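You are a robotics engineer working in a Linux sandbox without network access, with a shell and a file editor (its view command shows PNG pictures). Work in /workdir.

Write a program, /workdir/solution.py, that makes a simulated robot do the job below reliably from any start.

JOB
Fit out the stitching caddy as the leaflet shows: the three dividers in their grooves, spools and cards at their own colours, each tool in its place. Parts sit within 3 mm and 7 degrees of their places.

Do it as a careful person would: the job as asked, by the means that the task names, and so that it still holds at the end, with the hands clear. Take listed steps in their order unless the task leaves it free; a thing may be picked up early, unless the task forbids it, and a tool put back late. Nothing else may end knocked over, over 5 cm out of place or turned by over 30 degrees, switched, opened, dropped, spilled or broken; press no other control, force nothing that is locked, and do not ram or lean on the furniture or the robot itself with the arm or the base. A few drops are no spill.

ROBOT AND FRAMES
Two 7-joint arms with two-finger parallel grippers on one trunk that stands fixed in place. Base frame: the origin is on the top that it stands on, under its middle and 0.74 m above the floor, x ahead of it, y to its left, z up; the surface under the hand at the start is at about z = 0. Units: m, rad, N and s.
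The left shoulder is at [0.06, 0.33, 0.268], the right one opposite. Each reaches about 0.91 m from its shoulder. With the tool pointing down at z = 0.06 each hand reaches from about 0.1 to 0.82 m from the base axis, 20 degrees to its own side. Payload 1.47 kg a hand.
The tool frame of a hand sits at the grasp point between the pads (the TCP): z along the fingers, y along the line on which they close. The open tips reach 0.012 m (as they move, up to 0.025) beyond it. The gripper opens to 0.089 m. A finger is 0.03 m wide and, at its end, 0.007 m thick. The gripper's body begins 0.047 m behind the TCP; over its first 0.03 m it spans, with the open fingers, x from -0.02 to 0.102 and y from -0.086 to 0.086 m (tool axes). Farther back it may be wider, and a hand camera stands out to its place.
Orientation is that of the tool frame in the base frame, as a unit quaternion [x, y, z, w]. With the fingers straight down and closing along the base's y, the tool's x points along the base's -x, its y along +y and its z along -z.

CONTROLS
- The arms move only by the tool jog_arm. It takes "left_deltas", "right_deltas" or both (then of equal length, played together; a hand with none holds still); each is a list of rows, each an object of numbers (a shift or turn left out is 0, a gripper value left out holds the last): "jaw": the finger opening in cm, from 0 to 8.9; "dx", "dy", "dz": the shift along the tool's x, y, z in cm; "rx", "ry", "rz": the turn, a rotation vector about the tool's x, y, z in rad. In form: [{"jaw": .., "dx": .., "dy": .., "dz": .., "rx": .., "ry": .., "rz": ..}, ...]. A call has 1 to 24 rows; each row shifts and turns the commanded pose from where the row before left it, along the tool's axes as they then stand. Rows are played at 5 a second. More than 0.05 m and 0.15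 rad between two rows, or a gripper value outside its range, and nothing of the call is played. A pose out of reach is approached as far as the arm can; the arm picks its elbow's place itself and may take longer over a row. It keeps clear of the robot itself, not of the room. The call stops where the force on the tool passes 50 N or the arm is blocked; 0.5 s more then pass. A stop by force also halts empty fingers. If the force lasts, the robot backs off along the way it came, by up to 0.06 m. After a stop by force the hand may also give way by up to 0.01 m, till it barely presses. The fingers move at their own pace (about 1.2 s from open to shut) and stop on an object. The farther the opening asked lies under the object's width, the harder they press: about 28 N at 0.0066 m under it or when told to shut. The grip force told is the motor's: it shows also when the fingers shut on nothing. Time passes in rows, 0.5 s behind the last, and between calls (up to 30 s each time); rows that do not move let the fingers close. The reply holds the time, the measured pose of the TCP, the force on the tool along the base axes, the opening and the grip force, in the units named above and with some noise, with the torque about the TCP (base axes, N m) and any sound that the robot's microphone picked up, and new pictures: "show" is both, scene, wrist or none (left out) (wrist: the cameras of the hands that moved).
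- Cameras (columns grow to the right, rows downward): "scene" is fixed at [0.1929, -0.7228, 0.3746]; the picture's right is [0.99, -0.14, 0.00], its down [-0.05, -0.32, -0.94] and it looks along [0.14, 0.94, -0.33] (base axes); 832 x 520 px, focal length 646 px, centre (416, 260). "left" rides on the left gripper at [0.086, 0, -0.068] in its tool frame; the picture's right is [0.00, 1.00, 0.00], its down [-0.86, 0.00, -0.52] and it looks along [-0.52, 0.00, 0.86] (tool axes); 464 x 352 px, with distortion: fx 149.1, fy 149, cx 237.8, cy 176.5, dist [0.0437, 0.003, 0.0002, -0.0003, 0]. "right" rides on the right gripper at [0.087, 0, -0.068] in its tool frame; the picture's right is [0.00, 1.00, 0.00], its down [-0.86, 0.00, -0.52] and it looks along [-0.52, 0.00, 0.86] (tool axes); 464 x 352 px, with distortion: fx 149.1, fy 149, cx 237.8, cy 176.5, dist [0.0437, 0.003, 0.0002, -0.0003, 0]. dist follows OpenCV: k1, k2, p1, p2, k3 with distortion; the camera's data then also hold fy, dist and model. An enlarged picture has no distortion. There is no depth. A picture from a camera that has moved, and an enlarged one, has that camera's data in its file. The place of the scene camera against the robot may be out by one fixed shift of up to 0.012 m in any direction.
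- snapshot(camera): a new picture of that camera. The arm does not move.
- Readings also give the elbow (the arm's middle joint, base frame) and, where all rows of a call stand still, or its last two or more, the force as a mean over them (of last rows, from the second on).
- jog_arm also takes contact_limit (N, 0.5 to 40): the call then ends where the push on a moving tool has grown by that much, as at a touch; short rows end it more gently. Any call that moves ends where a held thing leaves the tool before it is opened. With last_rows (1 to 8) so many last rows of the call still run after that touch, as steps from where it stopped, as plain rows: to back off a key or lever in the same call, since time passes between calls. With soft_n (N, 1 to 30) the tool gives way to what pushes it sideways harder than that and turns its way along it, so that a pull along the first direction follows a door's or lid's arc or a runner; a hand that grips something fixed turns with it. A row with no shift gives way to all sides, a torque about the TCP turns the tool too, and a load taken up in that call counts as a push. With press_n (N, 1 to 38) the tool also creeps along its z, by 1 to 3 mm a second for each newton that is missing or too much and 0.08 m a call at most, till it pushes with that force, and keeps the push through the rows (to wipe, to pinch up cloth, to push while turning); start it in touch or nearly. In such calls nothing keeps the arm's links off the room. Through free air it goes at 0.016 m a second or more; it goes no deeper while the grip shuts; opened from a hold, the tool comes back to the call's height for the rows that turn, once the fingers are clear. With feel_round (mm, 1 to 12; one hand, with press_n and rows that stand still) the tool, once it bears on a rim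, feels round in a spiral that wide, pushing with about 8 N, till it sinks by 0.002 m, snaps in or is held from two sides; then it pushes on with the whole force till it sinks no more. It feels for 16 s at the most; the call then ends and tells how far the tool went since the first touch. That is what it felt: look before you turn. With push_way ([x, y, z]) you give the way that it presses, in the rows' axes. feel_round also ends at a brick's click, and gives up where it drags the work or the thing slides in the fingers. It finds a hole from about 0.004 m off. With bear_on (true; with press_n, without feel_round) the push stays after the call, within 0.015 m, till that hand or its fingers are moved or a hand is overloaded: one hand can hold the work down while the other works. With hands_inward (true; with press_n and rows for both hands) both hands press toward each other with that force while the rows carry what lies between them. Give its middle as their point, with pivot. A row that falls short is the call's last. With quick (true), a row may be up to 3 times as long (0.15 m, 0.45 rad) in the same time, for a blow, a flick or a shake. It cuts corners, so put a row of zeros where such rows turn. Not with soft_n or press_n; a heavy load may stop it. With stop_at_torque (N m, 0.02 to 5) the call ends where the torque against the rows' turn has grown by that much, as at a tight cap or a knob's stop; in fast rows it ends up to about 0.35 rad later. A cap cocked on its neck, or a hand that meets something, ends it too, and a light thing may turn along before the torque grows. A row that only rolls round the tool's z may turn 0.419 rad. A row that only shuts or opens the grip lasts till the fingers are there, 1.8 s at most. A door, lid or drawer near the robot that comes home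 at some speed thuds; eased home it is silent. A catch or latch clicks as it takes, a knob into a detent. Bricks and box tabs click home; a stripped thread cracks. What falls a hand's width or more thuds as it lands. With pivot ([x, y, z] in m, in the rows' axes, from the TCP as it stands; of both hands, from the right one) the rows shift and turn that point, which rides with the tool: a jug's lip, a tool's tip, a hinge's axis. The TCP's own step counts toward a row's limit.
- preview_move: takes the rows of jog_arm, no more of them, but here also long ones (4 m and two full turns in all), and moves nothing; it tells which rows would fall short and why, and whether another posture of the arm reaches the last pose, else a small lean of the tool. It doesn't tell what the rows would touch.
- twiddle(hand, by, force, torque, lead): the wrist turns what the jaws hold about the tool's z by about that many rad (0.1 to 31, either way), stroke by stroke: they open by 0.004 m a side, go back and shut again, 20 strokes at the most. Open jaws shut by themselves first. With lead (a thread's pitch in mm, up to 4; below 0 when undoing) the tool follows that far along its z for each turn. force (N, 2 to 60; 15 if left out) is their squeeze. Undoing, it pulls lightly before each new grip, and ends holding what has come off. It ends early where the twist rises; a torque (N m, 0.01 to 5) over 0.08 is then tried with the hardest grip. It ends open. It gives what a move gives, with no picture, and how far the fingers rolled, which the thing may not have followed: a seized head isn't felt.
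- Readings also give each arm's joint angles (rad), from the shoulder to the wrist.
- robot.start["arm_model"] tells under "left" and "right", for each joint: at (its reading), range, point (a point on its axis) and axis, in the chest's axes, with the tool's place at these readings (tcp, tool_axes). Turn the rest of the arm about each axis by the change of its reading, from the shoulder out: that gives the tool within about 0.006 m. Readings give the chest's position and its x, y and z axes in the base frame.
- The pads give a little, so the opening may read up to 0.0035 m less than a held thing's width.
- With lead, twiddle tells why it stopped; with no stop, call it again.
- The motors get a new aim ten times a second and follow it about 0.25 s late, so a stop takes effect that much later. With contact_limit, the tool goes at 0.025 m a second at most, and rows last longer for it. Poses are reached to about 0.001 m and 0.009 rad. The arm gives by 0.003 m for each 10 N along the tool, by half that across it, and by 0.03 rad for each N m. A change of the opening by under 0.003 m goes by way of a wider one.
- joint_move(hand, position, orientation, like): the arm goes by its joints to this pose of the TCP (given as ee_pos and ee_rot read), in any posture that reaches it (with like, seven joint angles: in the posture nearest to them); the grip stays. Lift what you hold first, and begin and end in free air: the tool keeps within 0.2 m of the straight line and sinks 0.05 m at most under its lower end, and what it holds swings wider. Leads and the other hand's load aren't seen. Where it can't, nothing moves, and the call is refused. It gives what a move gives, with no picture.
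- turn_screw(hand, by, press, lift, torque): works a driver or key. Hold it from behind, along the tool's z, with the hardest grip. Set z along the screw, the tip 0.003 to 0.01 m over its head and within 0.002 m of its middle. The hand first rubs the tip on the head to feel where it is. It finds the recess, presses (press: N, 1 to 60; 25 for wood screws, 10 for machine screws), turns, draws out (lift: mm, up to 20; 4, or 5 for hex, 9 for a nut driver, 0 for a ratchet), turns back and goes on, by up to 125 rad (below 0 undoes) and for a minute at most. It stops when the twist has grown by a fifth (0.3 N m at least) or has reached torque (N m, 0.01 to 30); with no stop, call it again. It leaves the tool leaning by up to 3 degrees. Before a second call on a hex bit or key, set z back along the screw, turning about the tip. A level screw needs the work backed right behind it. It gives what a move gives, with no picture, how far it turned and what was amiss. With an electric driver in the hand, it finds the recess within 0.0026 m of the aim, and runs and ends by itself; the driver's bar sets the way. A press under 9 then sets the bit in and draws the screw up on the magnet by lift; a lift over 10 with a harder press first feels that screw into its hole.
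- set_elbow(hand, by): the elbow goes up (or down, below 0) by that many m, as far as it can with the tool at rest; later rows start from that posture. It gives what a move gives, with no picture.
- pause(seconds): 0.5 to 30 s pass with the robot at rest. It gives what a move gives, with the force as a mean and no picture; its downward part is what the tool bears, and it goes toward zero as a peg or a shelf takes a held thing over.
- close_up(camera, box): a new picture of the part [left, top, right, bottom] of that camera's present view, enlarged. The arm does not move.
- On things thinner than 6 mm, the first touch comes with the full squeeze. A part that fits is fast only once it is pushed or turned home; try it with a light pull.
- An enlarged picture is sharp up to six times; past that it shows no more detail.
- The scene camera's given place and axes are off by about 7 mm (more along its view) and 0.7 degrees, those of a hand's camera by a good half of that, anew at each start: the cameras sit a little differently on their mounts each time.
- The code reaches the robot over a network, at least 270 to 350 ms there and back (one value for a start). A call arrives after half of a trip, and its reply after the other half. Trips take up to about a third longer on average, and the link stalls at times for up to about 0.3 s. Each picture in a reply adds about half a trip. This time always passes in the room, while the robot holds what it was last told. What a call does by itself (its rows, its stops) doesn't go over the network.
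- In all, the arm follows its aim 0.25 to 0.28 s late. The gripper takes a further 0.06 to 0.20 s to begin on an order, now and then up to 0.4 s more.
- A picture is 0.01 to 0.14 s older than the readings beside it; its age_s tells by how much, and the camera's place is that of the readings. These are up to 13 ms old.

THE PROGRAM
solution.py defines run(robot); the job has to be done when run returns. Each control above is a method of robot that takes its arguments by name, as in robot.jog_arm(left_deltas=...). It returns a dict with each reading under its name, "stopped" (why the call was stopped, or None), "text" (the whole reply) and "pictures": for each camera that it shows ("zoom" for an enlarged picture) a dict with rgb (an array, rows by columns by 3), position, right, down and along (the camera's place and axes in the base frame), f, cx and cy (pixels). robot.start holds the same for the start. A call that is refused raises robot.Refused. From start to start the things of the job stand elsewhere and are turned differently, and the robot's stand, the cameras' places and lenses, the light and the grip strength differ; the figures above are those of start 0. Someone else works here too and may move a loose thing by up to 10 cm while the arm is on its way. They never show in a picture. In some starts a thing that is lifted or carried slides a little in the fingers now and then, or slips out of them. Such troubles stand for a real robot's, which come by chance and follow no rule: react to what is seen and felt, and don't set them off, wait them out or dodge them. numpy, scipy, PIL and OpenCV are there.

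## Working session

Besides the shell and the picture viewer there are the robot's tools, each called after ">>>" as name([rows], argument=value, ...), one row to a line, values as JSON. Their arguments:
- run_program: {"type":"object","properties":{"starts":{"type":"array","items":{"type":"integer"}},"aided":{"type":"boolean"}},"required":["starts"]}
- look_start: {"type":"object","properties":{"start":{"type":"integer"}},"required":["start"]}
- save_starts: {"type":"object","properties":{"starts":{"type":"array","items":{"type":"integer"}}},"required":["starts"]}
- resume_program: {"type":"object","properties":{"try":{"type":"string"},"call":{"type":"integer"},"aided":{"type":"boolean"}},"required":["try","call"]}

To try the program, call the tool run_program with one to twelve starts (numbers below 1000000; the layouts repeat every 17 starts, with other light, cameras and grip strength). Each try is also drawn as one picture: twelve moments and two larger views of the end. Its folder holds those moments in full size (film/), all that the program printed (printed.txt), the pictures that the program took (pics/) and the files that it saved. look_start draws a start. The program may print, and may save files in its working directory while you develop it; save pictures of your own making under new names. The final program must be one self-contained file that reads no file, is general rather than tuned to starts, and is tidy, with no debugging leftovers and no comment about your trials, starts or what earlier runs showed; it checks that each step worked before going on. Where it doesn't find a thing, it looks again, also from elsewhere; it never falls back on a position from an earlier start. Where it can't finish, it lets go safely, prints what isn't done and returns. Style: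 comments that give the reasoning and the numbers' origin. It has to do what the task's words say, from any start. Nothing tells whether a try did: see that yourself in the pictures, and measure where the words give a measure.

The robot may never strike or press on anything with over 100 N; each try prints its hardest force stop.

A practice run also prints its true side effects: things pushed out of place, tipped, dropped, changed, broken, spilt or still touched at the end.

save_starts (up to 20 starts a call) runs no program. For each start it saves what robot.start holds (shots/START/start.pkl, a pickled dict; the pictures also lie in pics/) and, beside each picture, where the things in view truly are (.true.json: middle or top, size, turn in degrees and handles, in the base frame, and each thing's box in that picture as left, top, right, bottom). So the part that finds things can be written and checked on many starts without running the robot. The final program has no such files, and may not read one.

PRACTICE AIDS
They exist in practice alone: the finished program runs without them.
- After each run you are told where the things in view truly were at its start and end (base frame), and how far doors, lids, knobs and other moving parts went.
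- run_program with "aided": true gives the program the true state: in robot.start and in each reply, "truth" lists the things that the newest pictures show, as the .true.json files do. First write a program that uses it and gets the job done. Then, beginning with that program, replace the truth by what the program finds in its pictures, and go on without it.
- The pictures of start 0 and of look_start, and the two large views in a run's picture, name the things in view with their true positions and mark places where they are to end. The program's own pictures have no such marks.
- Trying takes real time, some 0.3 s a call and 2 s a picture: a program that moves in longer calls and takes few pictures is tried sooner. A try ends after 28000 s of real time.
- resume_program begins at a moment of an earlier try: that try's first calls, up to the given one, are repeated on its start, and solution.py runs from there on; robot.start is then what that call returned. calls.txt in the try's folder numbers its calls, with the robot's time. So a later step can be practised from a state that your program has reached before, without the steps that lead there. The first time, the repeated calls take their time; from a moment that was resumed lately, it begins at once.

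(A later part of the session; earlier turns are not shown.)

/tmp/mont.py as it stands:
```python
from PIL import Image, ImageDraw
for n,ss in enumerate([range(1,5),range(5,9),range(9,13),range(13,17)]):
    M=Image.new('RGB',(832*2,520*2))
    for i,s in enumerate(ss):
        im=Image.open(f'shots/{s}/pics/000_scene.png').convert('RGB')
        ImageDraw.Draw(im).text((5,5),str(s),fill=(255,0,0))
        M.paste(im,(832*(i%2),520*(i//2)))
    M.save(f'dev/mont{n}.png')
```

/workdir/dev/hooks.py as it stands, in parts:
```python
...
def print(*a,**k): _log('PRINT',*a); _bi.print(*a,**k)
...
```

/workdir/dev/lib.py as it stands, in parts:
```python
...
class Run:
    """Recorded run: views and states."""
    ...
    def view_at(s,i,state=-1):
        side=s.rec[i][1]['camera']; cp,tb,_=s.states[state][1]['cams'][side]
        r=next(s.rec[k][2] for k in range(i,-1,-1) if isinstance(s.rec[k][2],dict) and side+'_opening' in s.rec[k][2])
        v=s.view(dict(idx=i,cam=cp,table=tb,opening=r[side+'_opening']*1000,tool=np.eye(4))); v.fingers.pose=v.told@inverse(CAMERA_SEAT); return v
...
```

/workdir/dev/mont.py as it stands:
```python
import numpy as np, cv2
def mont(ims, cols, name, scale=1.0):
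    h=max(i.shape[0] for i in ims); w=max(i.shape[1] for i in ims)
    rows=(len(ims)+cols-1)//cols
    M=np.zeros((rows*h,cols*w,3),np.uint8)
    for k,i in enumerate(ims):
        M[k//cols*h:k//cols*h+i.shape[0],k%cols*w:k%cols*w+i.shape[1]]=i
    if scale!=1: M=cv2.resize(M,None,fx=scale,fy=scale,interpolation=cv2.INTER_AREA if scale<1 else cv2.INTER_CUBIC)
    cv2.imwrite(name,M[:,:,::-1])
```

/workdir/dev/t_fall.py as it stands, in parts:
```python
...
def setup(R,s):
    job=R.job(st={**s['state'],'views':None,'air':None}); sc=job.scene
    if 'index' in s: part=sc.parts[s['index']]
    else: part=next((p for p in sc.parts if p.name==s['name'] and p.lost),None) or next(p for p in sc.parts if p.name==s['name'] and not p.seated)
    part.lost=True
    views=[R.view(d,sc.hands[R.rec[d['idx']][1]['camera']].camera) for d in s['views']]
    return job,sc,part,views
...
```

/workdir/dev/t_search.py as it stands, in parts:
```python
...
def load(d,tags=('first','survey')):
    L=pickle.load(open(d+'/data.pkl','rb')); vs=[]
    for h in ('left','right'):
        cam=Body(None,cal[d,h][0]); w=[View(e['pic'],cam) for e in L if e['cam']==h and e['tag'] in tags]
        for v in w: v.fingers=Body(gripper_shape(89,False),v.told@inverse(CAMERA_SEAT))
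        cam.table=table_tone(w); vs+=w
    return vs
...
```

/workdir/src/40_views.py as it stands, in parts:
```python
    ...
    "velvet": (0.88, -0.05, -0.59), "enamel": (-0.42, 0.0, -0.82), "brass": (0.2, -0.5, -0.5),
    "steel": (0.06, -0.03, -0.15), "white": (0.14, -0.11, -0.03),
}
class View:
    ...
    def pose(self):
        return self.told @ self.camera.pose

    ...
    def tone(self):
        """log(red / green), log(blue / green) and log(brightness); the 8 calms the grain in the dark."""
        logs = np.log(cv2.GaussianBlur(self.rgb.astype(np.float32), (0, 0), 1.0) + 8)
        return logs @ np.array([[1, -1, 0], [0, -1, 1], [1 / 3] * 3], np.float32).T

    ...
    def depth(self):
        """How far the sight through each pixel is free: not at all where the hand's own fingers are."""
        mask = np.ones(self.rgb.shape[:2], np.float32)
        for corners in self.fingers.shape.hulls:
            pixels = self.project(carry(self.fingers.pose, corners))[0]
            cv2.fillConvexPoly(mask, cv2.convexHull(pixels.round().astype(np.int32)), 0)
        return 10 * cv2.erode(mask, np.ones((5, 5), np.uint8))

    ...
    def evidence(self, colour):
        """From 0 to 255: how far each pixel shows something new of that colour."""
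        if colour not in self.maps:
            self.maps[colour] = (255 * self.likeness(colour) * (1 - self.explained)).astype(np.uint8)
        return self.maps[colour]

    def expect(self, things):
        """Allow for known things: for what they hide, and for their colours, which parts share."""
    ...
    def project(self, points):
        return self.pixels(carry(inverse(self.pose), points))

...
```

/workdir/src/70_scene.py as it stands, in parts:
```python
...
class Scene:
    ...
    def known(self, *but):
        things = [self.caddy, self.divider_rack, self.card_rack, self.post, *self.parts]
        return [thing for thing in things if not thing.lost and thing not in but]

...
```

```bash
cd /workdir; cat src/20_shape.py; cat dev/t_fall.py dev/t_list.py dev/ed.py dev/lg.sh dev/sumlog.py dev/t_lean.py dev/t_truth.py dev/ov.py; ls runs
```

```text
# ---------------------------------------------------------------------------
# Shapes. One description of a thing serves for its edges in a picture, for
# what it hides, and for keeping the hand clear of it.
# ---------------------------------------------------------------------------

class Shape:
    """A union of prisms and turned bodies. Sizes are given in mm."""

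    EDGE_STEP = 2.0       # mm between the points that are tried on an edge
    MAX_FACES = 14        # a twelve-sided drum with its two lids

    def __init__(self):
        self.planes = np.zeros((0, self.MAX_FACES, 4))   # convex pieces
        self.colours = []                                # one name a piece
        self.balls = np.zeros((0, 4))                    # and a ball round it
        self.hulls = []                                  # and its corners
        self.edge_rows = np.zeros((0, 13))   # point, tangent, two normals, always shown
        self.cones = []

    def piece(self, corners, colour):
        corners = np.asarray(corners, float) * MM
        faces = ConvexHull(corners).equations
        faces = faces[np.unique(faces.round(5) + 0.0, axis=0, return_index=True)[1]]
        padded = np.resize(faces, (self.MAX_FACES, 4))
        self.planes = np.concatenate([self.planes, padded[None]])
        self.colours.append(colour)
        middle = (corners.min(0) + corners.max(0)) / 2
        self.balls = np.vstack([self.balls, [*middle, np.linalg.norm(corners - middle, axis=1).max()]])
        self.hulls.append(corners)
        return self

    def add_edge(self, points, tangents, normal_a, normal_b, marked):
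        columns = [np.asarray(points) * MM, tangents, normal_a, normal_b]
        rows = np.hstack([np.broadcast_to(c, (len(points), 3)) for c in columns]
                         + [np.full((len(points), 1), float(marked))])
        self.edge_rows = np.vstack([self.edge_rows, rows])

    def line(self, a, b, normal_a, normal_b, marked=True):
        a, b = np.array(a, float), np.array(b, float)
        # A short edge, as at a board's end, may be all that tells one direction: it gets more points.
        length = np.linalg.norm(b - a)
        count = round(max(length / self.EDGE_STEP, min(length * 1.2, 7)) + 0.013)
        share = (np.arange(count)[:, None] + 0.5) / count
        self.add_edge(a + share * (b - a), unit(b - a), normal_a, normal_b, marked)

    def box(self, xs, ys, zs, colour, edges=True):
        spans = [sorted(xs), sorted(ys), sorted(zs)]
        self.piece(list(itertools.product(*spans)), colour)
        if edges:
            axes = np.eye(3)
            for along in range(3):
                u, v = (along + 1) % 3, (along + 2) % 3
                for i, j in itertools.product((0, 1), repeat=2):
                    foot = axes[u] * spans[u][i] + axes[v] * spans[v][j]
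                    self.line(foot + axes[along] * spans[along][0], foot + axes[along] * spans[along][1],
                              axes[u] * (2 * i - 1), axes[v] * (2 * j - 1))
        return self

    def outline(self, corners, thickness):
        """The edges of a board in the x-z plane, with its wood on the left of the way round."""
        sides = list(zip(corners, corners[1:] + corners[:1]))
        normals = [unit([b[1] - a[1], 0, a[0] - b[0]]) for a, b in sides]
        half = thickness / 2
        for k, (a, b) in enumerate(sides):
            for sign in (-1, 1):
                self.line((a[0], sign * half, a[1]), (b[0], sign * half, b[1]), normals[k], (0, sign, 0))
            if normals[k] @ normals[k - 1] < 0.8:
                self.line((a[0], -half, a[1]), (a[0], half, a[1]), normals[k], normals[k - 1])
        return self

    def slab(self, corners, thickness, colour):
        """A convex piece of such a board."""
        return self.piece([(x, s * thickness / 2, z) for x, z in corners for s in (-1, 1)], colour)

    def bundle(self, corners, low, high, colour):
        """A soft upright body with this section (anticlockwise): only its contour shows."""
        self.piece([(x, y, z) for x, y in corners for z in (low, high)], colour)
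        sides = list(zip(corners, corners[1:] + corners[:1]))
        normals = [unit([b[1] - a[1], a[0] - b[0], 0]) for a, b in sides]
        for k, (a, b) in enumerate(sides):
            self.line((*a, low), (*a, high), normals[k], normals[k - 1], marked=False)
            self.line((*a, low), (*b, low), normals[k], -UP, marked=False)
            self.line((*a, high), (*b, high), normals[k], UP, marked=False)
        return self

    def lathe(self, x, y, profile, bore=0.0):
        """A turned body: (radius, height, colour of the stretch below) from the foot up."""
        centre = np.array([x, y, 0.0])

        def circle(radius, height, angles):
            return centre + np.stack([radius * np.cos(angles), radius * np.sin(angles),
                                      np.full(len(angles), float(height))], 1)

        twelve = np.arange(13) * math.pi / 6
        for (r0, z0, _), (r1, z1, colour) in zip(profile, profile[1:]):
            if z1 > z0 and bore:
                for k in range(12):
                    self.piece(np.vstack([circle(r, z, twelve[k:k + 2]) for r, z in
                                          ((r0, z0), (r1, z1), (bore * 1.04, z0), (bore * 1.04, z1))]), colour)
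            elif z1 > z0:
                self.piece(np.vstack([circle(r0, z0, twelve[:12]), circle(r1, z1, twelve[:12])]), colour)
        foot, head = profile[0], profile[-1]
        path = [(bore, foot[1], foot[2])] + list(profile) + [(bore, head[1], head[2])]
        if bore:
            path.append((bore, foot[1], head[2]))
        normals = [unit([b[1] - a[1], a[0] - b[0]]) for a, b in zip(path, path[1:])]
        for k in range(1, len(path) - 1):
            radius, height, colour = path[k]
            count = max(12, round(2 * math.pi * radius / self.EDGE_STEP + 0.013))
            angles = np.arange(count) * 2 * math.pi / count
            outward = np.stack([np.cos(angles), np.sin(angles), np.zeros(count)], 1)
            below, above = (outward * n[0] + UP * n[1] for n in normals[k - 1:k + 1])
            marked = normals[k - 1] @ normals[k] < 0.65 or colour != path[k + 1][2]
            self.add_edge(circle(radius, height, angles), np.cross(UP, outward), below, above, marked)
        self.cones += [(centre * MM, a[0] * MM, a[1] * MM, b[0] * MM, b[1] * MM)
                       for a, b in zip(profile, profile[1:]) if b[1] - a[1] > 1.0]
        return self

    def all_edges(self, eye):
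        """Edge points, their tangents, and which of them face an eye (all in the shape's frame)."""
        rows = self.edge_rows
        sight = unit(eye - rows[:, :3])
        a, b = (sight * rows[:, 6:9]).sum(1), (sight * rows[:, 9:12]).sum(1)
        shown = np.where(rows[:, 12] > 0, np.maximum(a, b) > 0, a * b < 0)
        points, tangents, shown = [rows[:, :3]], [rows[:, 3:6]], [shown]
        for centre, r0, z0, r1, z1 in self.cones:
            # The sight grazes a cone where its normal stands square to the sight.
            offset = eye - centre
            cosine = (r0 + (offset[2] - z0) * (r1 - r0) / (z1 - z0)) / (math.hypot(*offset[:2]) + 1e-9)
            count = max(1, round((z1 - z0) / MM / self.EDGE_STEP * 1.5 + 0.013))
            share = (np.arange(count)[:, None] + 0.5) / count
            for sign in (-1, 1):
                angle = math.atan2(offset[1], offset[0]) + sign * math.acos(np.clip(cosine, -1, 1))
                outward = np.array([math.cos(angle), math.sin(angle), 0])
                low, high = centre + outward * r0 + UP * z0, centre + outward * r1 + UP * z1
                points.append(low + share * (high - low))
                tangents.append(np.tile(unit(high - low), (count, 1)))
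                shown.append(np.full(count, abs(cosine) < 0.95))
        return np.vstack(points), np.vstack(tangents), np.concatenate(shown)

    def entry(self, eye, points):
        """Where the sight from an eye to each point first enters the shape (1 is at the
        point, infinity is never), and through which piece."""
        sights = (points - eye).astype(np.float32)
        # Only a sight that meets the ball round a piece can meet the piece.
        to_balls = (self.balls[:, :3] - eye).astype(np.float32)
        nearest = unit(sights).astype(np.float32) @ to_balls.T
        rays, pieces = np.nonzero((to_balls ** 2).sum(1) - nearest ** 2 < self.balls[:, 3] ** 2)
        heights = (self.planes[..., :3] @ eye + self.planes[..., 3])[pieces]
        rates = np.einsum("nfk,nk->nf", self.planes[pieces, :, :3], sights[rays])
        cross = -heights / np.where(np.abs(rates) < 1e-9, 1e-9, rates)
        enter = np.where(rates <= -1e-9, cross, 0).max(1)
        met = enter < np.where(rates > -1e-9, cross, np.inf).min(1)
        table = np.full(nearest.shape, np.inf, np.float32)
        table[rays[met], pieces[met]] = enter[met]
        return table.min(1), table.argmin(1)

    def distance(self, points):
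        """How far points are outside the shape; near a corner it tells a little too little."""
        heights = points @ self.planes[..., :3].reshape(-1, 3).T + self.planes[..., 3].ravel()
        return heights.reshape(len(points), -1, self.MAX_FACES).max(2).min(1)

    def surface(self):
        """Points all over the outside, their normals and their colours, found by casting rays."""
        chance = np.random.default_rng(0)
        low, high = self.corners.min(0), self.corners.max(0)
        points, pieces = [], []
        for eye in unit(chance.normal(size=(60, 3))):
            aims = chance.uniform(low, high, (150, 3))
            share, piece = self.entry(eye, aims)
            met = np.isfinite(share)
            points.append(eye + (aims[met] - eye) * share[met, None])
            pieces.append(piece[met])
        points, pieces = np.vstack(points), np.concatenate(pieces)
        planes = self.planes[pieces]
        face = (np.einsum("nfk,nk->nf", planes[..., :3], points) + planes[..., 3]).argmax(1)
        order = chance.permutation(len(points))
        return points[order], planes[order, face[order], :3], np.array(self.colours)[pieces[order]]

    def swatches(self):
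        """For each colour: a few points that bear it, with their normals, and as many points
        4 mm outside, with the ways out to them. A small mark gets more than its share."""
        points, normals, colours = self.surface
        names, counts = np.unique(colours, return_counts=True)
        shares = np.sqrt(counts) / np.sqrt(counts).sum()
        around = np.random.default_rng(0).uniform(points.min(0) - 0.015, points.max(0) + 0.015, (4000, 3))
        gap, nearest = cKDTree(points).query(around)
        ways = unit(around - points[nearest])
        halo = points[nearest] + ways * 0.004
        hull = ConvexHull(self.corners).equations
        outside = (gap > 0.008) & ((halo @ hull[:, :3].T + hull[:, 3]).max(1) > 0.001)
        result = {}
        for name, share in zip(names, shares):
            count = round(share * (90 + 20 * len(names)))
            on = np.flatnonzero(colours == name)[:count]
            off = np.flatnonzero((colours[nearest] == name) & outside)[:count]
            result[name] = [rows.astype(np.float32) for rows in (points[on], normals[on], halo[off], ways[off])]
        return result

    def cloud(self):
        """Points on the edges and faces, to keep the hand clear of."""
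        return np.vstack([self.edge_rows[:, :3], self.surface[0][:400]])

    def corners(self):
        return np.vstack(self.hulls)

    def middle(self):
        return (self.corners.min(0) + self.corners.max(0)) / 2

    def size(self):
        return np.ptp(self.corners, axis=0).max()


class Body:
    """Something with a pose that pictures can tell: a thing, or a camera on its mount."""

    def __init__(self, shape=None, where=None):
        self.shape = shape
        self.pose = where
from lib import *
def truth_of(R,s,kind):
    out={}
    for d in s['views']:
        for t in R.rec[d['idx']][2].get('truth') or []:
            if kind in t['name'] and 'centre' in t: out[tuple(np.round(t['centre'],3))]=t
    return list(out.values())
def setup(R,s):
    job=R.job(st={**s['state'],'views':None,'air':None}); sc=job.scene
    if 'index' in s: part=sc.parts[s['index']]
    else: part=next((p for p in sc.parts if p.name==s['name'] and p.lost),None) or next(p for p in sc.parts if p.name==s['name'] and not p.seated)
    part.lost=True
    views=[R.view(d,sc.hands[R.rec[d['idx']][1]['camera']].camera) for d in s['views']]
    return job,sc,part,views
if __name__=='__main__':
    name=sys.argv[1]; R=Run(name); S=pickle.load(open(f'runs/{name}/searches.pkl','rb'))
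    ks=[int(x) for x in sys.argv[2].split(',')] if len(sys.argv)>2 else None
    seen=collections.Counter(); ims=[]
    for k,s in enumerate(S):
        if ks is not None and k not in ks: continue
        if ks is None:
            if s['n']<70 and 'index' not in s or s['name']=='caddy': continue
            key=(s['name'],len(s['views'])>5,s['n']//500); seen[key]+=1
            if seen[key]>1: continue
        job,sc,part,views=setup(R,s); t=time.time()
        allowed=sc.within_reach
        if len(views)<6:
            c=carry(s['found'][0][2],part.shape.middle) if s['found'] else part.middle; allowed=lambda sp:np.linalg.norm(sp-c[:2],axis=1)<part.shape.size/2+0.015
        r=sc.findings(part,views,allowed); tr=truth_of(R,s,{'spool':'spool','card':'card'}.get(part.name.split()[-1],part.name))
        def show(f):
            m=carry(f.pose,part.shape.middle); t=min(tr,key=lambda t:np.linalg.norm(t['centre']-m),default=None)
            return f"{f.merit:.2f}/{f.share:.2f} {np.round(m*1000).astype(int).tolist()} t{math.degrees(tilt_of(f.pose)):.0f}"+(f" (off {np.linalg.norm(t['centre']-m)*1000:.1f} t{t['tilt']:.0f})" if t else '')
        print(name,k,s['n'],part.name,len(views),f'{time.time()-t:.0f}s',' | '.join(map(show,r[:3])),flush=True)
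        if ks is not None and r:
            b=Body(part.shape,r[0].pose); vs=[v for v in views if v.project(carry(b.pose,part.shape.middle))[1]] or views
            ims+=[draw(v,[b],sc.known(part),1.5) for v in vs[:3]]
    if ims: mont(ims,3,'dev/a.png',0.8)
from lib import *
for name in sys.argv[1:]:
    S=pickle.load(open(f'runs/{name}/searches.pkl','rb'))
    print(name,[(k,s['n'],s['name'],len(s['views'])) for k,s in enumerate(S) if s['n']>70][:22])
def edit(p,*pairs):
    p='/workdir/'+p; s=open(p).read()
    for a,b in pairs:
        assert s.count(a)>=1,(p,a)
        s=s.replace(a,b)
    open(p,'w').write(s)
def swap(p,start,end,new):
    p='/workdir/'+p; s=open(p).read(); a=s.index(start); b=s.index(end,a) if end else len(s)
    open(p,'w').write(s[:a]+new+s[b:])
#!/bin/bash
# log lines of a run from call a to call b, shortened
awk -F'[][]' -v a=$2 -v b=$3 '$2>=a && $2<=b' /workdir/runs/$1/log.txt | grep -v "^\[[0-9]*\] joi\|SITS\|^\[[0-9]*\]    TEXT" | sed "s/stopped in row.*the force.*//; s/{'contact_limit': \([0-9]*\)}/c\1/; s/ q7 [-0-9.]*//; s/ t [0-9.]* / /; s/, /,/g; s/ col=[-0-9.]*//" | cut -c1-${4:-190}
import sys,re,glob
# one line a part: fits (q), entries, prints
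for d in sys.argv[1:]:
  for f in sorted(glob.glob(f'runs/{d}*/log.txt')):
    print('##',f.split('/')[1]); line=''
    for l in open(f):
        n=l[:l.find(']')+1]
        if '=====' in l: 
            if line: print(line)
            line=n+' '.join(l.split()[2:-2])+':'
        elif 'PLAN' in l: line+=' '+re.search(r'(left|right) [\d.]+ \w+',l).group(0)
        elif 'fit#' in l and line:
            m=re.search(r'fit#(\d+) (.*) q=([-\d.]+)',l); line+=(' c' if m[2]=='caddy' else ' #'+m[1]+':')+m[3][-2:]
        elif 'lined' in l: line+=' L'+re.search(r'lined \[([^,]*, [^,]*)',l)[1].replace(' ','')
        elif 'STOP' in l: line+=' S('+re.search(r', ([-\d.]+)\] F',l)[1]+')'
        elif 'press_n' in l: line+=' W'
        elif 'SITS' in l: line+=' '+'/'.join(l.split()[-3:])
        elif '  search' in l and line: line+=' ?'
        elif 'PRINT' in l: line+=' >'+l.split('PRINT')[1].split(':',1)[-1].strip()[:48]
        elif 'END' in l or 'Error' in l: line+=' '+l.strip()
    print(line)
import sys,pickle,numpy as np
for name in sys.argv[1:]:
    start,rec=pickle.load(open(f'runs/{name}/rec.pkl','rb')); last={}
    for i,(nm,kw,r) in enumerate(rec):
        for t in (r.get('truth') or []) if isinstance(r,dict) else []:
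            if t['name']=='floss card' and abs(t['centre'][2]-0.031)<0.0015 and t['tilt']>1:
                k=tuple(np.round(t['centre'][:2],2))
                if last.get(k)!=t['tilt']: last[k]=t['tilt']; print(name,i+1,t['centre'],t['tilt'],t['yaw'])
import sys,pickle,numpy as np
# truth changes: name substring, call range
name=sys.argv[1]; key=sys.argv[2]; a,b=(int(x) for x in sys.argv[3].split('-')) if len(sys.argv)>3 else (0,99999)
start,rec=pickle.load(open(f'runs/{name}/rec.pkl','rb'))
last={}
for i,(nm,kw,r) in enumerate(rec):
    if isinstance(r,dict):
        for t in r.get('truth') or []:
            if key in t['name'] and 'centre' in t:
                c=t.get('centre'); k=(t['name'],round(c[0],2),round(c[1],2))
                s=(tuple(round(x,3) for x in c),t.get('yaw'),t.get('tilt'))
                if last.get(k)!=s:
                    last[k]=s
                    if a<=i+1<=b: print(i+1,t['name'],*s)
import sys,cv2,glob
from mont import mont
d=sys.argv[1]; ids=[]
for a in sys.argv[2].split(','):
    ids+=list(range(int(a.split('-')[0]),int(a.split('-')[-1])+1))
ims=[cv2.imread(f'runs/{d}/ov/{i:03d}.jpg') for i in ids]; ims=[i[:,:,::-1] for i in ims if i is not None]
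cols=int(sys.argv[3]) if len(sys.argv)>3 else 3
mont(ims,cols,'dev/a.png',min(1,1800/cols/696))
002_start1
003_start0
004_start0
005_start0
006_start0
007_start7
008_start1
008_start4
008_start6
008_start9
009_start12
009_start14
009_start15
009_start2
009_start3
009_start5
010_start0
011_start0
012_start0
012_start1
012_start2
012_start3
013_start0
014_start0
014_start3
015_start0
016_start0
016_start1
016_start12
016_start2
016_start5
016_start9
017_start0
017_start1
017_start12
017_start2
017_start5
017_start9
```

```bash
cd /workdir; python3 - <<'E'
import pickle
S=pickle.load(open('runs/017_start0/searches.pkl','rb'))
print([(k,s['n'],s['name'],len(s['views'])) for k,s in enumerate(S) if s['n']>700][:40])
E
dev/lg.sh 017_start0 840 960 260 | grep -v "jog" | head -40
```

```text
[(12, 711, 'thimble', 12), (13, 722, 'thimble', 3), (14, 763, 'thimble', 12), (15, 774, 'thimble', 3), (16, 875, 'thimble', 12), (17, 886, 'thimble', 3), (18, 897, 'thimble', 3), (19, 918, 'thimble', 12), (20, 929, 'thimble', 3), (21, 933, 'thimble', 0), (22, 955, 'thimble', 16), (23, 966, 'thimble', 3), (24, 978, 'thimble', 3), (25, 990, 'thimble', 3), (26, 1013, 'thimble', 16), (27, 1024, 'thimble', 3), (28, 1047, 'thimble', 16), (29, 1058, 'thimble', 3), (30, 1069, 'thimble', 3), (31, 1081, 'thimble', 3), (32, 1114, 'teal card', 12), (33, 1125, 'teal card', 3), (34, 1186, 'thimble', 12), (35, 1197, 'thimble', 3), (36, 1208, 'thimble', 3), (37, 1213, 'thimble', 0), (38, 1233, 'thimble', 12), (39, 1244, 'thimble', 3), (40, 1255, 'thimble', 3), (41, 1279, 'thimble', 16), (42, 1290, 'thimble', 3), (43, 1302, 'thimble', 3), (44, 1314, 'thimble', 3), (45, 1337, 'thimble', 16), (46, 1348, 'thimble', 3), (47, 1360, 'thimble', 3), (48, 1371, 'thimble', 3), (49, 1394, 'thimble', 16)]
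[841]   fit#180 caddy q=0.64 moved [-0.2,0.1,0.0] rot [-0.0,0.0,-0.1] TRUE off [-0.9,0.1,0.9] tilt 0 yaw -84.0
[841]   fit#181 trial q=0.91 moved [-0.3,-0.4,0.4] rot [0.1,0.1,0.0] 
[841] ===== inspect cpu 272
[853]   fit#182 caddy q=0.88 moved [0.3,-0.1,0.0] rot [0.0,-0.0,0.1] TRUE off [-0.9,0.5,0.9] tilt 0 yaw -84.0
[853]   fit#183 trial q=0.96 moved [-0.5,0.5,-0.2] rot [0.3,0.2,-0.1] 
[853]   fit#184 trial q=0.94 moved [0.3,-0.1,-0.0] rot [-0.2,-0.1,0.1] 
[853]   fit#185 trial q=0.86 moved [-0.2,-0.2,0.2] rot [-0.6,-1.8,-0.0] 
[853]   fit#186 trial q=0.85 moved [-0.5,-0.3,0.0] rot [0.2,-1.4,0.0] 
[853]   fit#187 trial q=0.86 moved [0.4,-0.3,0.2] rot [0.7,-1.0,0.0] 
[853]   fit#188 trial q=0.93 moved [0.0,-0.5,-0.1] rot [0.4,-1.9,-0.0] 
[853]   fit#189 trial q=0.59 moved [0.5,-0.7,0.2] rot [-1.0,-0.8,-0.4] 
[853]   fit#190 trial q=0.60 moved [0.3,-0.2,0.0] rot [0.4,-1.3,0.3] 
[853]   fit#191 trial q=0.91 moved [0.5,0.3,0.1] rot [2.9,-0.1,-0.1] 
[853]   fit#192 trial q=0.81 moved [-0.0,-0.4,-0.3] rot [-0.0,-0.7,0.1] 
[853]   fit#193 trial q=0.77 moved [-0.3,0.5,-0.2] rot [5.5,-0.2,-1.3] 
[853]   fit#194 trial q=0.83 moved [-0.0,-0.2,-0.3] rot [-3.7,-0.7,0.0] 
[853]   fit#195 trial q=0.88 moved [-0.7,0.8,0.3] rot [0.1,0.4,-0.4] 
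[853]   fit#196 trial q=0.88 moved [-0.7,0.6,0.3] rot [3.9,0.4,-0.4] 
[853]   fit#197 trial q=0.85 moved [-0.9,-0.1,0.6] rot [-5.3,0.8,0.6] 
[853]   fit#198 trial q=0.84 moved [-0.8,-0.1,-0.0] rot [0.3,0.1,0.1] 
[853]   fit#199 trial q=0.81 moved [-1.3,0.3,-0.2] rot [4.9,0.9,-0.3] 
[853]   fit#200 trial q=0.64 moved [-0.5,0.6,-0.4] rot [-0.4,-0.4,-0.0] 
[853]   fit#201 trial q=0.93 moved [-0.1,-0.2,0.1] rot [-0.4,0.4,-0.0] 
[853]   fit#202 trial q=0.95 moved [-0.7,-0.8,-0.3] rot [0.4,0.5,0.0] 
[853] ===== thimble cpu 284
[875]   fit#203 trial q=0.53 moved [0.1,-0.1,-0.1] rot [-3.0,-0.6,0.0] 
[875]   fit#204 trial q=0.00 moved [0.0,0.0,0.0] rot [0.0,0.0,0.0] 
[875]   search thimble 12 [(0.19,0.47,[89.0,-273.0,12.0],99),(0.18,0.48,[92.0,-283.0,7.0],92),(0.18,0.45,[96.0,-282.0,9.0],90),(0.17,0.45,[113.0,-296.0,10.0],82)] cpu 290 TRUE off [362.0,126.2,-3.7] tilt 96 yaw -136.0
[886]   search thimble 3 [(0.1,0.34,[94.0,-285.0,8.0],86),(0.09,0.29,[94.0,-287.0,7.0],88),(0.09,0.33,[74.0,-275.0,10.0],84),(0.08,0.29,[87.0,-277.0,12.0],113)] cpu 292 TRUE off [357.4,138.0,0.2] tilt 96 yaw -136.0
[886]   fit#205 found q=0.34
[897]   search thimble 3 [(0.11,0.35,[94.0,-284.0,9.0],105),(0.1,0.31,[98.0,-288.0,8.0],115),(0.08,0.27,[104.0,-292.0,10.0],96),(0.08,0.25,[104.0,-292.0,9.0],106)] cpu 294 TRUE off [357.1,137.0,-0.9] tilt 96 yaw -136.0
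[897]   fit#206 found q=0.35
[918]   fit#207 trial q=0.55 moved [-0.5,-0.1,0.0] rot [-1.8,-2.0,0.0] 
[918]   fit#208 trial q=0.00 moved [0.0,0.0,0.0] rot [0.0,0.0,0.0] 
[918]   search thimble 12 [(0.21,0.53,[111.0,353.0,11.0],0),(0.18,0.49,[101.0,371.0,7.0],107),(0.13,0.36,[116.0,340.0,11.0],0),(0.09,0.29,[-2.0,43.0,11.0],0)] cpu 300 TRUE off [340.1,-499.9,-2.8] tilt 96 yaw -136.0
[929]   search thimble 3 [(0.12,0.28,[102.0,369.0,9.0],100),(0.12,0.27,[108.0,362.0,9.0],99),(0.11,0.29,[116.0,346.0,9.0],98),(0.11,0.28,[108.0,362.0,8.0],84)] cpu 301 TRUE off [348.7,-516.0,-0.6] tilt 96 yaw -136.0
[929]   fit#209 found q=0.28
[933]   search thimble 0 [] cpu 302 
[955]   fit#210 trial q=0.59 moved [0.6,-0.2,-0.7] rot [-2.4,8.5,0.0] 
[955]   fit#211 trial q=0.00 moved [0.0,0.0,0.0] rot [0.0,0.0,0.0] 
```

```bash
cd /workdir; cat > dev/t_thim.py <<'E'
from t_fall import *
R=Run('017_start0'); S=pickle.load(open('runs/017_start0/searches.pkl','rb'))
ims=[]
c=np.array([0.451,-0.147,0.008])
for k in (16,22,26,28):
    job,sc,part,views=setup(R,S[k]); others=sc.known(part,sc.post)
    for v in views:
        px,ins=v.project(c)
        if ins:
            v.expect(others)
            x,y=px.astype(int); r=40
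            def crop(a): 
                a=cv2.copyMakeBorder(a,r,r,r,r,cv2.BORDER_CONSTANT); return cv2.resize(a[y:y+2*r,x:x+2*r],(240,240),interpolation=cv2.INTER_CUBIC)
            e=v.evidence('steel'); 
            ims.append(np.hstack([crop(v.rgb),crop(np.dstack([e,e,e]))])); print(k,v.idx,px.round(),(v.tone[y-2:y+3,x-2:x+3].mean((0,1))-v.camera.table).round(2),v.depth[y,x])
mont(ims,4,'dev/a.png',1)
E
cd dev && sed -i "s#'runs/#'/workdir/runs/#g; s#'dev/a.png'#'/workdir/dev/a.png'#" t_thim.py && cd .. && python3 dev/t_thim.py; dev/lg.sh 017_start0 690 853 200 | grep -v "fit#.*trial" | head -90
```

```text
16 861 [ 59. 256.] [ 0.14 -0.11  0.  ] 10.0
16 868 [98. 33.] [ 0.16 -0.14 -0.08] 10.0
16 874 [ 19. 105.] [ 0.14 -0.11 -0.15] 10.0
22 936 [350. 224.] [ 0.14 -0.1   0.01] 10.0
22 943 [447. 223.] [ 0.13 -0.11 -0.24] 10.0
22 953 [164. 224.] [ 0.14 -0.12 -0.08] 10.0
26 995 [106. 282.] [ 0.17 -0.22 -0.39] 10.0
26 1002 [43. 95.] [ 0.1  -0.07 -0.17] 10.0
26 1007 [246. 228.] [ 0.11 -0.09 -1.18] 0.0
26 1009 [155. 292.] [ 0.1  -0.07 -0.26] 10.0
28 1035 [254. 277.] [ 0.13 -0.1  -0.08] 10.0
28 1038 [ 53. 248.] [ 0.11 -0.07 -0.11] 10.0
[690] jog r 4  [450.4,-216.0,134.7] F [-0.2,-0.8,-1.0] o 28.8 0.1  
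[691] jog r 4  [449.7,-215.6,200.5] F [-0.9,-0.5,0.0] o 28.8 0.0  
[694] jog r 12  [457.1,-221.7,179.3] F [-0.3,-0.6,0.0] o 28.8 0.0  
[695] jog r 1  [457.0,-221.8,179.4] F [0.1,1.0,-0.1] o 88.9 0.0  
[701] jog r 12  [460.3,-211.7,200.7] F [-0.6,0.3,0.2] o 88.9 0.1  
[707] jog r 12  [450.6,-205.3,180.3] F [-0.3,1.0,0.2] o 88.9 0.0  
[711]   search thimble 12 [(0.4,0.84,[452.0,-216.0,8.0],93),(0.37,0.82,[452.0,-216.0,8.0],93),(0.18,0.4,[449.0,-214.0,10.0],107),(0.17,0.46,[98.0,-286.0,9.0],104)] cpu 240 TRUE off [0.0,0.6,0.4] tilt 
[712] jog r 3  [449.8,-204.9,199.9] F [0.1,0.8,0.7] o 88.9 0.1  
[715] jog r 12  [457.5,-223.3,179.9] F [-0.3,-1.5,-0.2] o 88.9 0.1  
[718] jog r 12  [461.6,-213.8,201.0] F [-0.2,-1.3,0.5] o 88.9 0.0  
[721] jog r 12  [451.5,-206.5,180.0] F [0.3,0.6,0.0] o 88.9 0.1  
[722]   search thimble 3 [(0.24,0.7,[452.0,-215.0,9.0],94),(0.23,0.71,[452.0,-215.0,9.0],94),(0.09,0.24,[453.0,-213.0,10.0],141),(0.07,0.19,[453.0,-211.0,11.0],0)] cpu 242 TRUE off [-0.3,0.4,-0.7] til
[722]   fit#158 found q=0.70
[723] jog r 3  [451.2,-206.6,200.3] F [-0.2,0.2,-0.5] o 88.9 0.1  
[726] PLAN thimble right 11.62 set_down pick [450.0,-230.0,31.0] [0.25,0.4,-1.89] place [450.0,-239.0,29.0] [0.23,0.4,1.34] z [0.09,0.55,-0.83] [0.0,0.87,-0.5] gap 0.007 cpu 247
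[727] jog r 1  [402.7,-220.1,259.5] F [0.1,0.1,-0.1] o 24.7 0.1  
[728] jog r 18  [393.3,-271.8,135.1] F [0.3,1.2,0.5] o 24.7 0.1  
[729]   fit#159 thimble q=0.87 moved [0.2,-0.0,-0.9] rot [-0.8,3.3,0.0] TRUE off [-0.6,-0.5,0.1] tilt 96 yaw -179.0
[729]   met 0.86
[730] jog r 4  [446.9,-243.5,134.4] F [-0.1,0.3,-0.4] o 24.7 0.0  
[731] jog r 24 c8 [446.4,-243.7,70.8] F [-0.2,0.1,0.4] o 24.7 0.1  
[732] jog r 10 c8 [446.1,-243.8,46.9] F [0.1,0.0,-0.7] o 24.7 0.1  
[733]   fit#160 thimble q=0.78 moved [-0.2,-0.1,0.5] rot [1.0,-0.9,0.0] TRUE off [-0.2,0.0,-0.2] tilt 96 yaw -179.0
[733]   met 0.77
[734] jog r 11 c3 [447.2,-230.7,31.1] F [0.9,-0.2,-0.1] o 24.7 0.1  
[735] jog r 1  [447.7,-231.1,32.1] F [0.7,-0.6,2.5] o 14.7 23.4  
[736] jog r 8 c12 [446.5,-232.0,45.8] F [0.6,0.7,0.5] o 14.7 22.9  
[737] jog r 24  [447.6,-236.6,59.4] F [-0.4,-0.3,-0.5] o 14.7 22.8  
[738] jog r 23  [448.7,-240.2,47.2] F [0.3,-0.3,0.2] o 14.7 22.6  
[739] jog r 13 c3 [449.8,-240.5,25.5] F [0.5,-0.7,0.7] o 14.7 23.2 STOP stopped in row 10 (right hand): the forc 
[740] jog r 1  [449.5,-240.3,25.4] F [-0.5,-0.6,0.0] o 28.8 0.0  
[741] jog r 9 c4 [449.6,-255.8,34.8] F [0.7,0.6,-0.2] o 28.8 0.1  
[742] jog r 5  [448.8,-255.2,133.6] F [-0.2,-0.4,0.2] o 28.8 0.1  
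[743] jog r 4  [447.4,-253.9,198.0] F [-0.1,-0.3,0.9] o 28.8 0.1  
[746] jog r 12  [452.9,-223.7,180.6] F [0.4,-0.9,-0.6] o 28.8 0.0  
[747] jog r 1  [452.8,-223.8,180.6] F [0.2,-1.1,0.7] o 88.5 0.0  
[753] jog r 12  [458.6,-213.3,200.3] F [-0.6,0.7,-0.8] o 88.5 0.0  
[759] jog r 12  [449.6,-205.5,181.0] F [-0.9,0.0,0.2] o 88.5 0.0  
[763]   search thimble 12 [(0.3,0.86,[450.0,-215.0,11.0],0),(0.17,0.45,[97.0,-286.0,9.0],103),(0.15,0.46,[116.0,-296.0,13.0],86),(0.12,0.29,[449.0,-216.0,13.0],106)] cpu 255 TRUE off [-0.4,-0.1,0.2] t
[764] jog r 3  [449.6,-205.3,200.0] F [0.6,-0.2,-0.5] o 88.5 0.1  
[767] jog r 12  [456.3,-223.5,179.7] F [0.8,-0.3,0.1] o 88.5 0.0  
[770] jog r 12  [459.1,-212.6,201.1] F [0.0,-0.9,-0.4] o 88.5 0.1  
[773] jog r 12  [450.9,-206.1,180.8] F [0.6,-0.8,0.4] o 88.5 0.0  
[774]   search thimble 3 [(0.21,0.79,[450.0,-215.0,11.0],0),(0.07,0.23,[450.0,-216.0,7.0],98),(0.06,0.18,[450.0,-215.0,11.0],97),(0.06,0.18,[450.0,-216.0,5.0],96)] cpu 256 TRUE off [-0.4,0.3,0.2] tilt
[774]   fit#163 found q=0.79
[775] jog r 3  [451.1,-206.4,200.4] F [-0.3,0.7,0.1] o 88.5 0.0  
[778] PLAN thimble right 3.91 set_in pick [448.0,-219.0,29.0] [0.28,0.4,0.68] place [357.0,35.0,57.0] [0.89,0.47,0.78] z [0.17,0.24,-0.96] [-0.03,0.29,-0.96] gap 0.011 cpu 259
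[779] jog r 1  [405.3,-228.2,259.6] F [-0.6,0.2,-0.3] o 28.6 0.1  
[780] jog r 8  [391.0,-209.2,134.0] F [0.6,0.3,0.3] o 28.6 0.1  
[781]   fit#164 thimble q=0.66 moved [0.2,-0.2,-0.0] rot [0.0,-0.0,-0.0] TRUE off [-0.7,0.3,0.2] tilt 0 yaw -60.0
[781]   met 0.65
[782] jog r 4  [441.7,-225.5,133.9] F [0.3,0.3,-0.1] o 28.6 0.0  
[783] jog r 24 c8 [440.7,-227.7,69.9] F [0.4,0.2,0.4] o 28.6 0.1  
[784] jog r 6 c8 [441.5,-227.2,57.7] F [0.4,-0.8,0.7] o 28.6 0.1  
[785]   fit#165 thimble q=0.77 moved [-0.1,0.0,0.0] rot [0.0,-0.0,-0.0] TRUE off [-0.7,0.3,0.2] tilt 0 yaw -60.0
[785]   met 0.86
[786] jog r 14 c3 [446.7,-220.8,29.9] F [-0.2,0.2,0.8] o 28.6 0.1  
[787] jog r 1  [446.7,-220.8,29.9] F [1.0,0.2,0.1] o 17.8 28.2  
[788] jog r 7 c12 [445.7,-220.9,44.1] F [-1.1,-0.4,0.2] o 17.8 28.0  
[789] jog r 21  [421.2,-87.5,82.9] F [0.5,0.1,-0.5] o 5.8 0.1 STOP stopped in row 12 (right hand): the held thing left the tool; the commanded pose is now the measured one 
[789] PRINT thimble: it slipped out of the fingers
[790] jog r 4  [422.3,-89.4,133.4] F [-0.7,-0.7,0.4] o 5.8 0.0  
[790] ===== needle case cpu 260
[791] jog r 4  [422.9,-90.8,199.0] F [-0.7,0.4,-1.2] o 5.8 0.0  
[794] PLAN needle case right 0.02 set_in pick [364.0,-247.0,71.0] [0.27,0.32,0.26] place [353.0,75.0,79.0] [0.94,0.5,0.46] z [0.0,0.0,-1.0] [-0.0,0.0,-1.0] gap 0.011 cpu 261
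[795] jog r 1  [406.8,-234.4,260.1] F [0.7,-0.5,0.3] o 28.7 0.1  
[796] jog r 6  [338.5,-203.5,150.5] F [-0.3,0.3,0.3] o 28.7 0.1  
[797]   fit#166 needle case q=0.97 moved [-0.5,-0.3,0.0] rot [0.0,-0.0,-0.0] TRUE off [-0.8,1.0,0.5] tilt 0 yaw -77.0
[797]   met 0.99
[798] jog r 4  [363.9,-248.2,150.8] F [0.4,-0.1,-0.1] o 28.7 0.2  
[799] jog r 18 c8 [362.7,-245.8,104.2] F [0.4,-0.8,0.1] o 28.7 0.1  
[800]   fit#167 needle case q=0.97 moved [0.2,0.1,0.0] rot [-0.0,-0.0,0.0] TRUE off [-0.9,0.8,0.5] tilt 0 yaw -77.0
[800]   met 0.99
[801] jog r 15 c3 [362.4,-246.2,71.5] F [0.0,0.8,0.1] o 28.7 0.1  
[802] jog r 1  [362.5,-246.2,71.6] F [0.7,-0.1,0.0] o 17.9 28.2  
[803] jog r 7 c12 [362.6,-246.0,85.5] F [0.0,0.9,1.0] o 17.9 27.8  
[804] jog r 24  [352.8,73.5,125.4] F [0.2,0.5,0.4] o 17.9 27.8  
[805]   fit#168 caddy q=0.81 moved [0.8,-0.2,0.0] rot [-0.0,-0.0,0.1] TRUE off [-0.8,1.2,0.9] tilt 0 yaw -84.0
[805]   fit#169 needle case q=0.94 moved [0.1,-0.5,0.1] rot [0.2,-0.1,0.0] TRUE off [-1.0,0.6,-0.5] tilt 1 yaw -26.0
[805]   miss [0.65,0.74,46.04] in hand [0.4,0.5,71.6] rot [0.2,0.2,-0.0]
[806] jog r 13 c4 [351.3,74.8,95.4] F [-0.2,0.6,0.0] o 17.9 28.2  
[807]   fit#170 caddy q=0.76 moved [-0.1,0.1,0.0] rot [-0.0,-0.0,0.0] TRUE off [-0.9,1.0,0.9] tilt 0 yaw -84.0
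[807]   fit#171 needle case q=0.88 moved [0.2,-0.0,0.1] rot [0.0,-0.1,-0.0] TRUE off [-1.8,-0.0,-0.6] tilt 0 yaw -26.0
[807]   miss [-0.64,-0.25,16.09] in hand [0.6,0.5,71.5] rot [0.3,0.3,-0.0]
[808] jog r 3 c4 [351.3,75.0,96.4] F [-0.2,0.3,-0.5] o 17.9 28.2  
[809] jog r 3 c4 [351.1,73.9,96.2] F [0.8,0.1,-0.3] o 17.9 27.9  
[809]   lined [-0.33,0.28,16.91]
[810] jog r 9 c3 [351.0,73.9,88.6] F [-1.2,-0.3,-0.4] o 17.9 28.0  
[811] jog r 9 c4 [351.8,74.1,79.5] F [-0.2,0.9,0.1] o 17.9 27.8 STOP 
[812] jog r 1  [351.6,73.4,79.5] F [0.1,0.2,0.7] o 24.8 0.1  
```

View /workdir/dev/a.png

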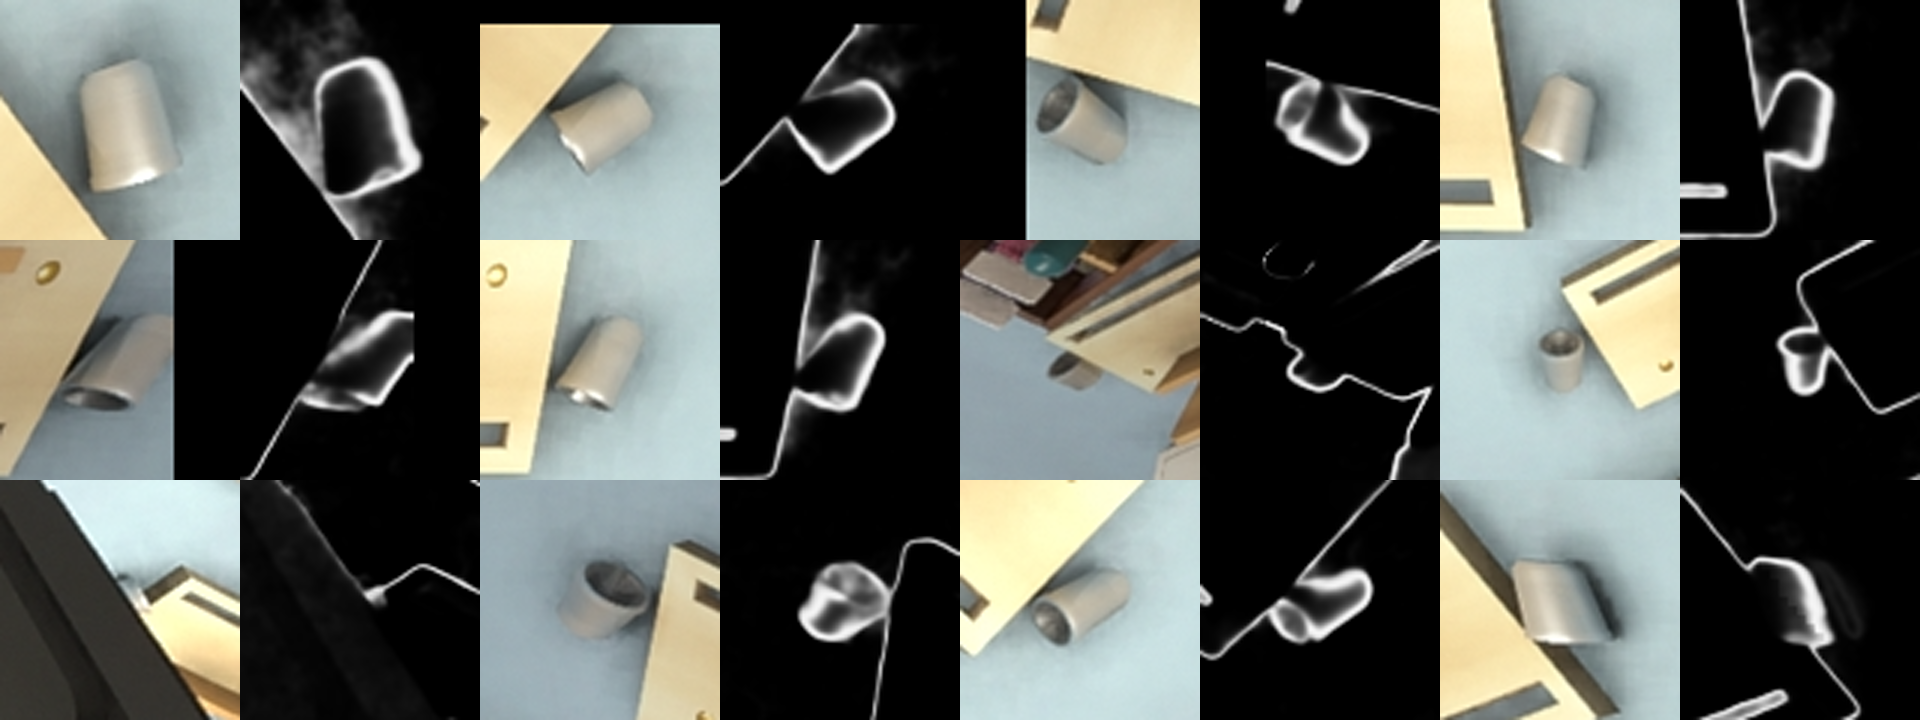

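```bash
cd /workdir; cat > dev/t_steel.py <<'E'
from lib import *
import sys
out=[]
for name in sys.argv[1:]:
    R=Run(name)
    if not R.states: continue
    job=R.job(0,{**R.states[0][1],'views':None,'air':None}) if False else None
    T={0:[],1:[]}
    for i,(nm,kw,r) in enumerate(R.rec):
        if nm!='close_up' or not isinstance(r,dict): continue
        th=[t for t in r.get('truth') or [] if 'thimble' in t['name'] and 'centre' in t]
        if not th or th[0]['centre'][2]>0.02: continue
        v=R.view_at(i,0); c=np.array(th[0]['centre']); px,ins=v.project(c)
        if not ins: continue
        x,y=px.astype(int); rad=int(0.005*v.focal/np.linalg.norm(c-v.pose[:3,3]))
        if rad<2 or v.depth[y,x]==0 or x<rad or y<rad: continue
        t=(v.tone[y-rad:y+rad+1,x-rad:x+rad+1]-v.camera.table).reshape(-1,3)
        T[int(th[0]['tilt']>45)].append(np.median(t,0))
    for k,t in T.items():
        if t: t=np.array(t); print(name,'lying' if k else 'standing',len(t),[np.percentile(t[:,j],(15,50,85)).round(2).tolist() for j in range(3)])
E
python3 dev/t_steel.py 017_start0 017_start1 017_start2 017_start5 017_start9 017_start12 016_start0 016_start1 016_start2 016_start5 016_start9 016_start12
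```

```text
017_start0 standing 28 [[0.08, 0.1, 0.13], [-0.09, -0.05, -0.01], [-0.19, -0.03, 0.13]]
017_start0 lying 88 [[0.1, 0.12, 0.13], [-0.1, -0.07, -0.06], [-0.18, -0.09, -0.02]]
017_start1 standing 10 [[0.06, 0.1, 0.14], [-0.11, -0.06, -0.04], [-0.17, -0.12, -0.1]]
017_start2 standing 29 [[0.06, 0.09, 0.11], [-0.07, -0.05, -0.03], [-0.27, -0.15, -0.01]]
017_start5 standing 7 [[0.05, 0.06, 0.27], [-0.28, -0.03, -0.02], [-0.31, -0.19, -0.07]]
017_start9 standing 7 [[0.09, 0.11, 0.12], [-0.08, -0.07, -0.06], [-0.16, -0.12, 0.06]]
017_start12 standing 4 [[0.04, 0.07, 0.08], [-0.05, -0.03, -0.01], [-0.06, 0.01, 0.26]]
016_start0 standing 6 [[0.11, 0.12, 0.13], [-0.09, -0.07, -0.06], [-0.13, -0.06, 0.08]]
016_start1 standing 41 [[0.08, 0.13, 0.14], [-0.1, -0.09, -0.05], [-0.17, -0.09, -0.03]]
016_start2 standing 60 [[0.07, 0.08, 0.11], [-0.06, -0.05, -0.04], [-0.27, -0.16, -0.09]]
016_start5 standing 28 [[0.05, 0.07, 0.11], [-0.07, -0.04, -0.02], [-0.16, -0.07, 0.19]]Traceback (most recent call last):
  File "/workdir/dev/t_steel.py", line 5, in <module>
    R=Run(name)
  File "/workdir/dev/lib.py", line 14, in __init__
    s.start,s.rec=pickle.load(open(f'/workdir/runs/{name}/rec.pkl','rb')); s.fits,s.states=pickle.load(open(f'/workdir/runs/{name}/fits.pkl','rb')); s.name=name
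                              ~~~~^^^^^^^^^^^^^^^^^^^^^^^^^^^^^^^^^^^^^^
FileNotFoundError: [Errno 2] No such file or directory: '/workdir/runs/016_start9/rec.pkl'
```

```bash
cd /workdir; sed -i 's/"steel": (0.06, -0.03, -0.15)/"steel": (0.105, -0.068, -0.1)/' src/40_views.py; python3 dev/t_fall.py 017_start0 12,13,14,15,16,19,22,26,28; cat dev/t_loc.py
```

```text
017_start0 12 711 thimble 12 10s 0.56/0.83 [452, -216, 8] t93 (off 0.6 t96) | 0.56/0.82 [452, -216, 8] t93 (off 0.6 t96) | 0.28/0.39 [453, -213, 13] t102 (off 5.2 t96)
017_start0 13 722 thimble 3 2s 0.53/0.72 [452, -215, 9] t94 (off 0.9 t96) | 0.29/0.45 [452, -215, 9] t84 (off 0.9 t96) | 0.29/0.45 [452, -215, 9] t83 (off 0.7 t96)
017_start0 14 763 thimble 12 6s 0.17/0.37 [566, 53, 11] t0 (off 292.1 t0) | 0.15/0.41 [589, -32, 11] t0 (off 229.2 t0) | 0.14/0.39 [86, -378, 11] t0 (off 398.9 t0)
017_start0 15 774 thimble 3 2s 0.24/0.77 [450, -215, 11] t0 (off 0.5 t0) | 0.06/0.20 [450, -216, 10] t98 (off 1.3 t0) | 0.06/0.19 [449, -215, 11] t97 (off 0.8 t0)
017_start0 16 875 thimble 12 9s 0.52/0.85 [451, -147, 9] t94 (off 0.8 t96) | 0.18/0.37 [448, -150, 11] t0 (off 4.9 t96) | 0.01/0.53 [357, 40, 39] t3 (off 211.8 t96)
017_start0 19 918 thimble 12 7s 0.24/0.60 [26, -289, 11] t0 (off 447.7 t96) | 0.21/0.58 [108, 358, 11] t0 (off 610.7 t96) | 0.14/0.29 [-2, 42, 11] t0 (off 490.7 t96)
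017_start0 22 955 thimble 16 8s 0.26/0.59 [122, 315, 14] t95 (off 567.0 t96) | 0.19/0.55 [107, 298, 8] t98 (off 562.3 t96) | 0.18/0.53 [114, 302, 11] t118 (off 561.0 t96)
017_start0 26 1013 thimble 16 8s 0.41/0.74 [451, -146, 12] t88 (off 3.7 t96) | 0.31/0.56 [451, -145, 15] t115 (off 7.1 t96) | 0.26/0.48 [451, -145, 11] t0 (off 3.2 t96)
017_start0 28 1047 thimble 16 7s 0.23/0.61 [19, 293, 11] t0 (off 616.9 t96) | 0.21/0.48 [54, 274, 12] t144 (off 578.2 t96) | 0.20/0.49 [453, -145, 11] t0 (off 3.9 t96)
from lib import *
from t_search import load,TR,cal
for d in sorted(TR)[int(sys.argv[1])::int(sys.argv[2])]:
    vs=load(d); t=time.time()
    class R: start=pickle.load(open('runs/016_start0/rec.pkl','rb'))[0] if 0 else pickle.load(open('shots/0/start.pkl','rb')); Refused=ValueError
    sc=Scene(R()); sc.locate(sc.caddy,vs,0.06); e=np.linalg.norm(sc.caddy.pose[:2,3]-cal[d,'left'][1][:2,3])*1000
    sc.caddy.pose=cal[d,'left'][1]; sc.locate(sc.card_rack,vs,0.3)
    if sc.locate(sc.divider_rack,vs,0.3): sc.locate_dividers(vs)
    for p in sc.parts:
        if p.key!='oak': sc.locate(p,vs,0.12)
    out=[]
    for p in sc.parts:
        tru=[u['centre'][:2] for u in TR[d] if p.name.split()[-1] in u['name'] and ('divider' not in p.name or p.name==u['name'])]
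        out.append('LOST' if p.lost else round(min([np.hypot(*(p.middle[:2]-u)) for u in tru]+[9])*1000))
    t1=time.time(); sc.map_free_air(vs)
    print(d[5:],'caddy',round(e),out,sc.card_rack.lost,f'{t1-t:.0f}s {time.time()-t1:.0f}s',flush=True)
```

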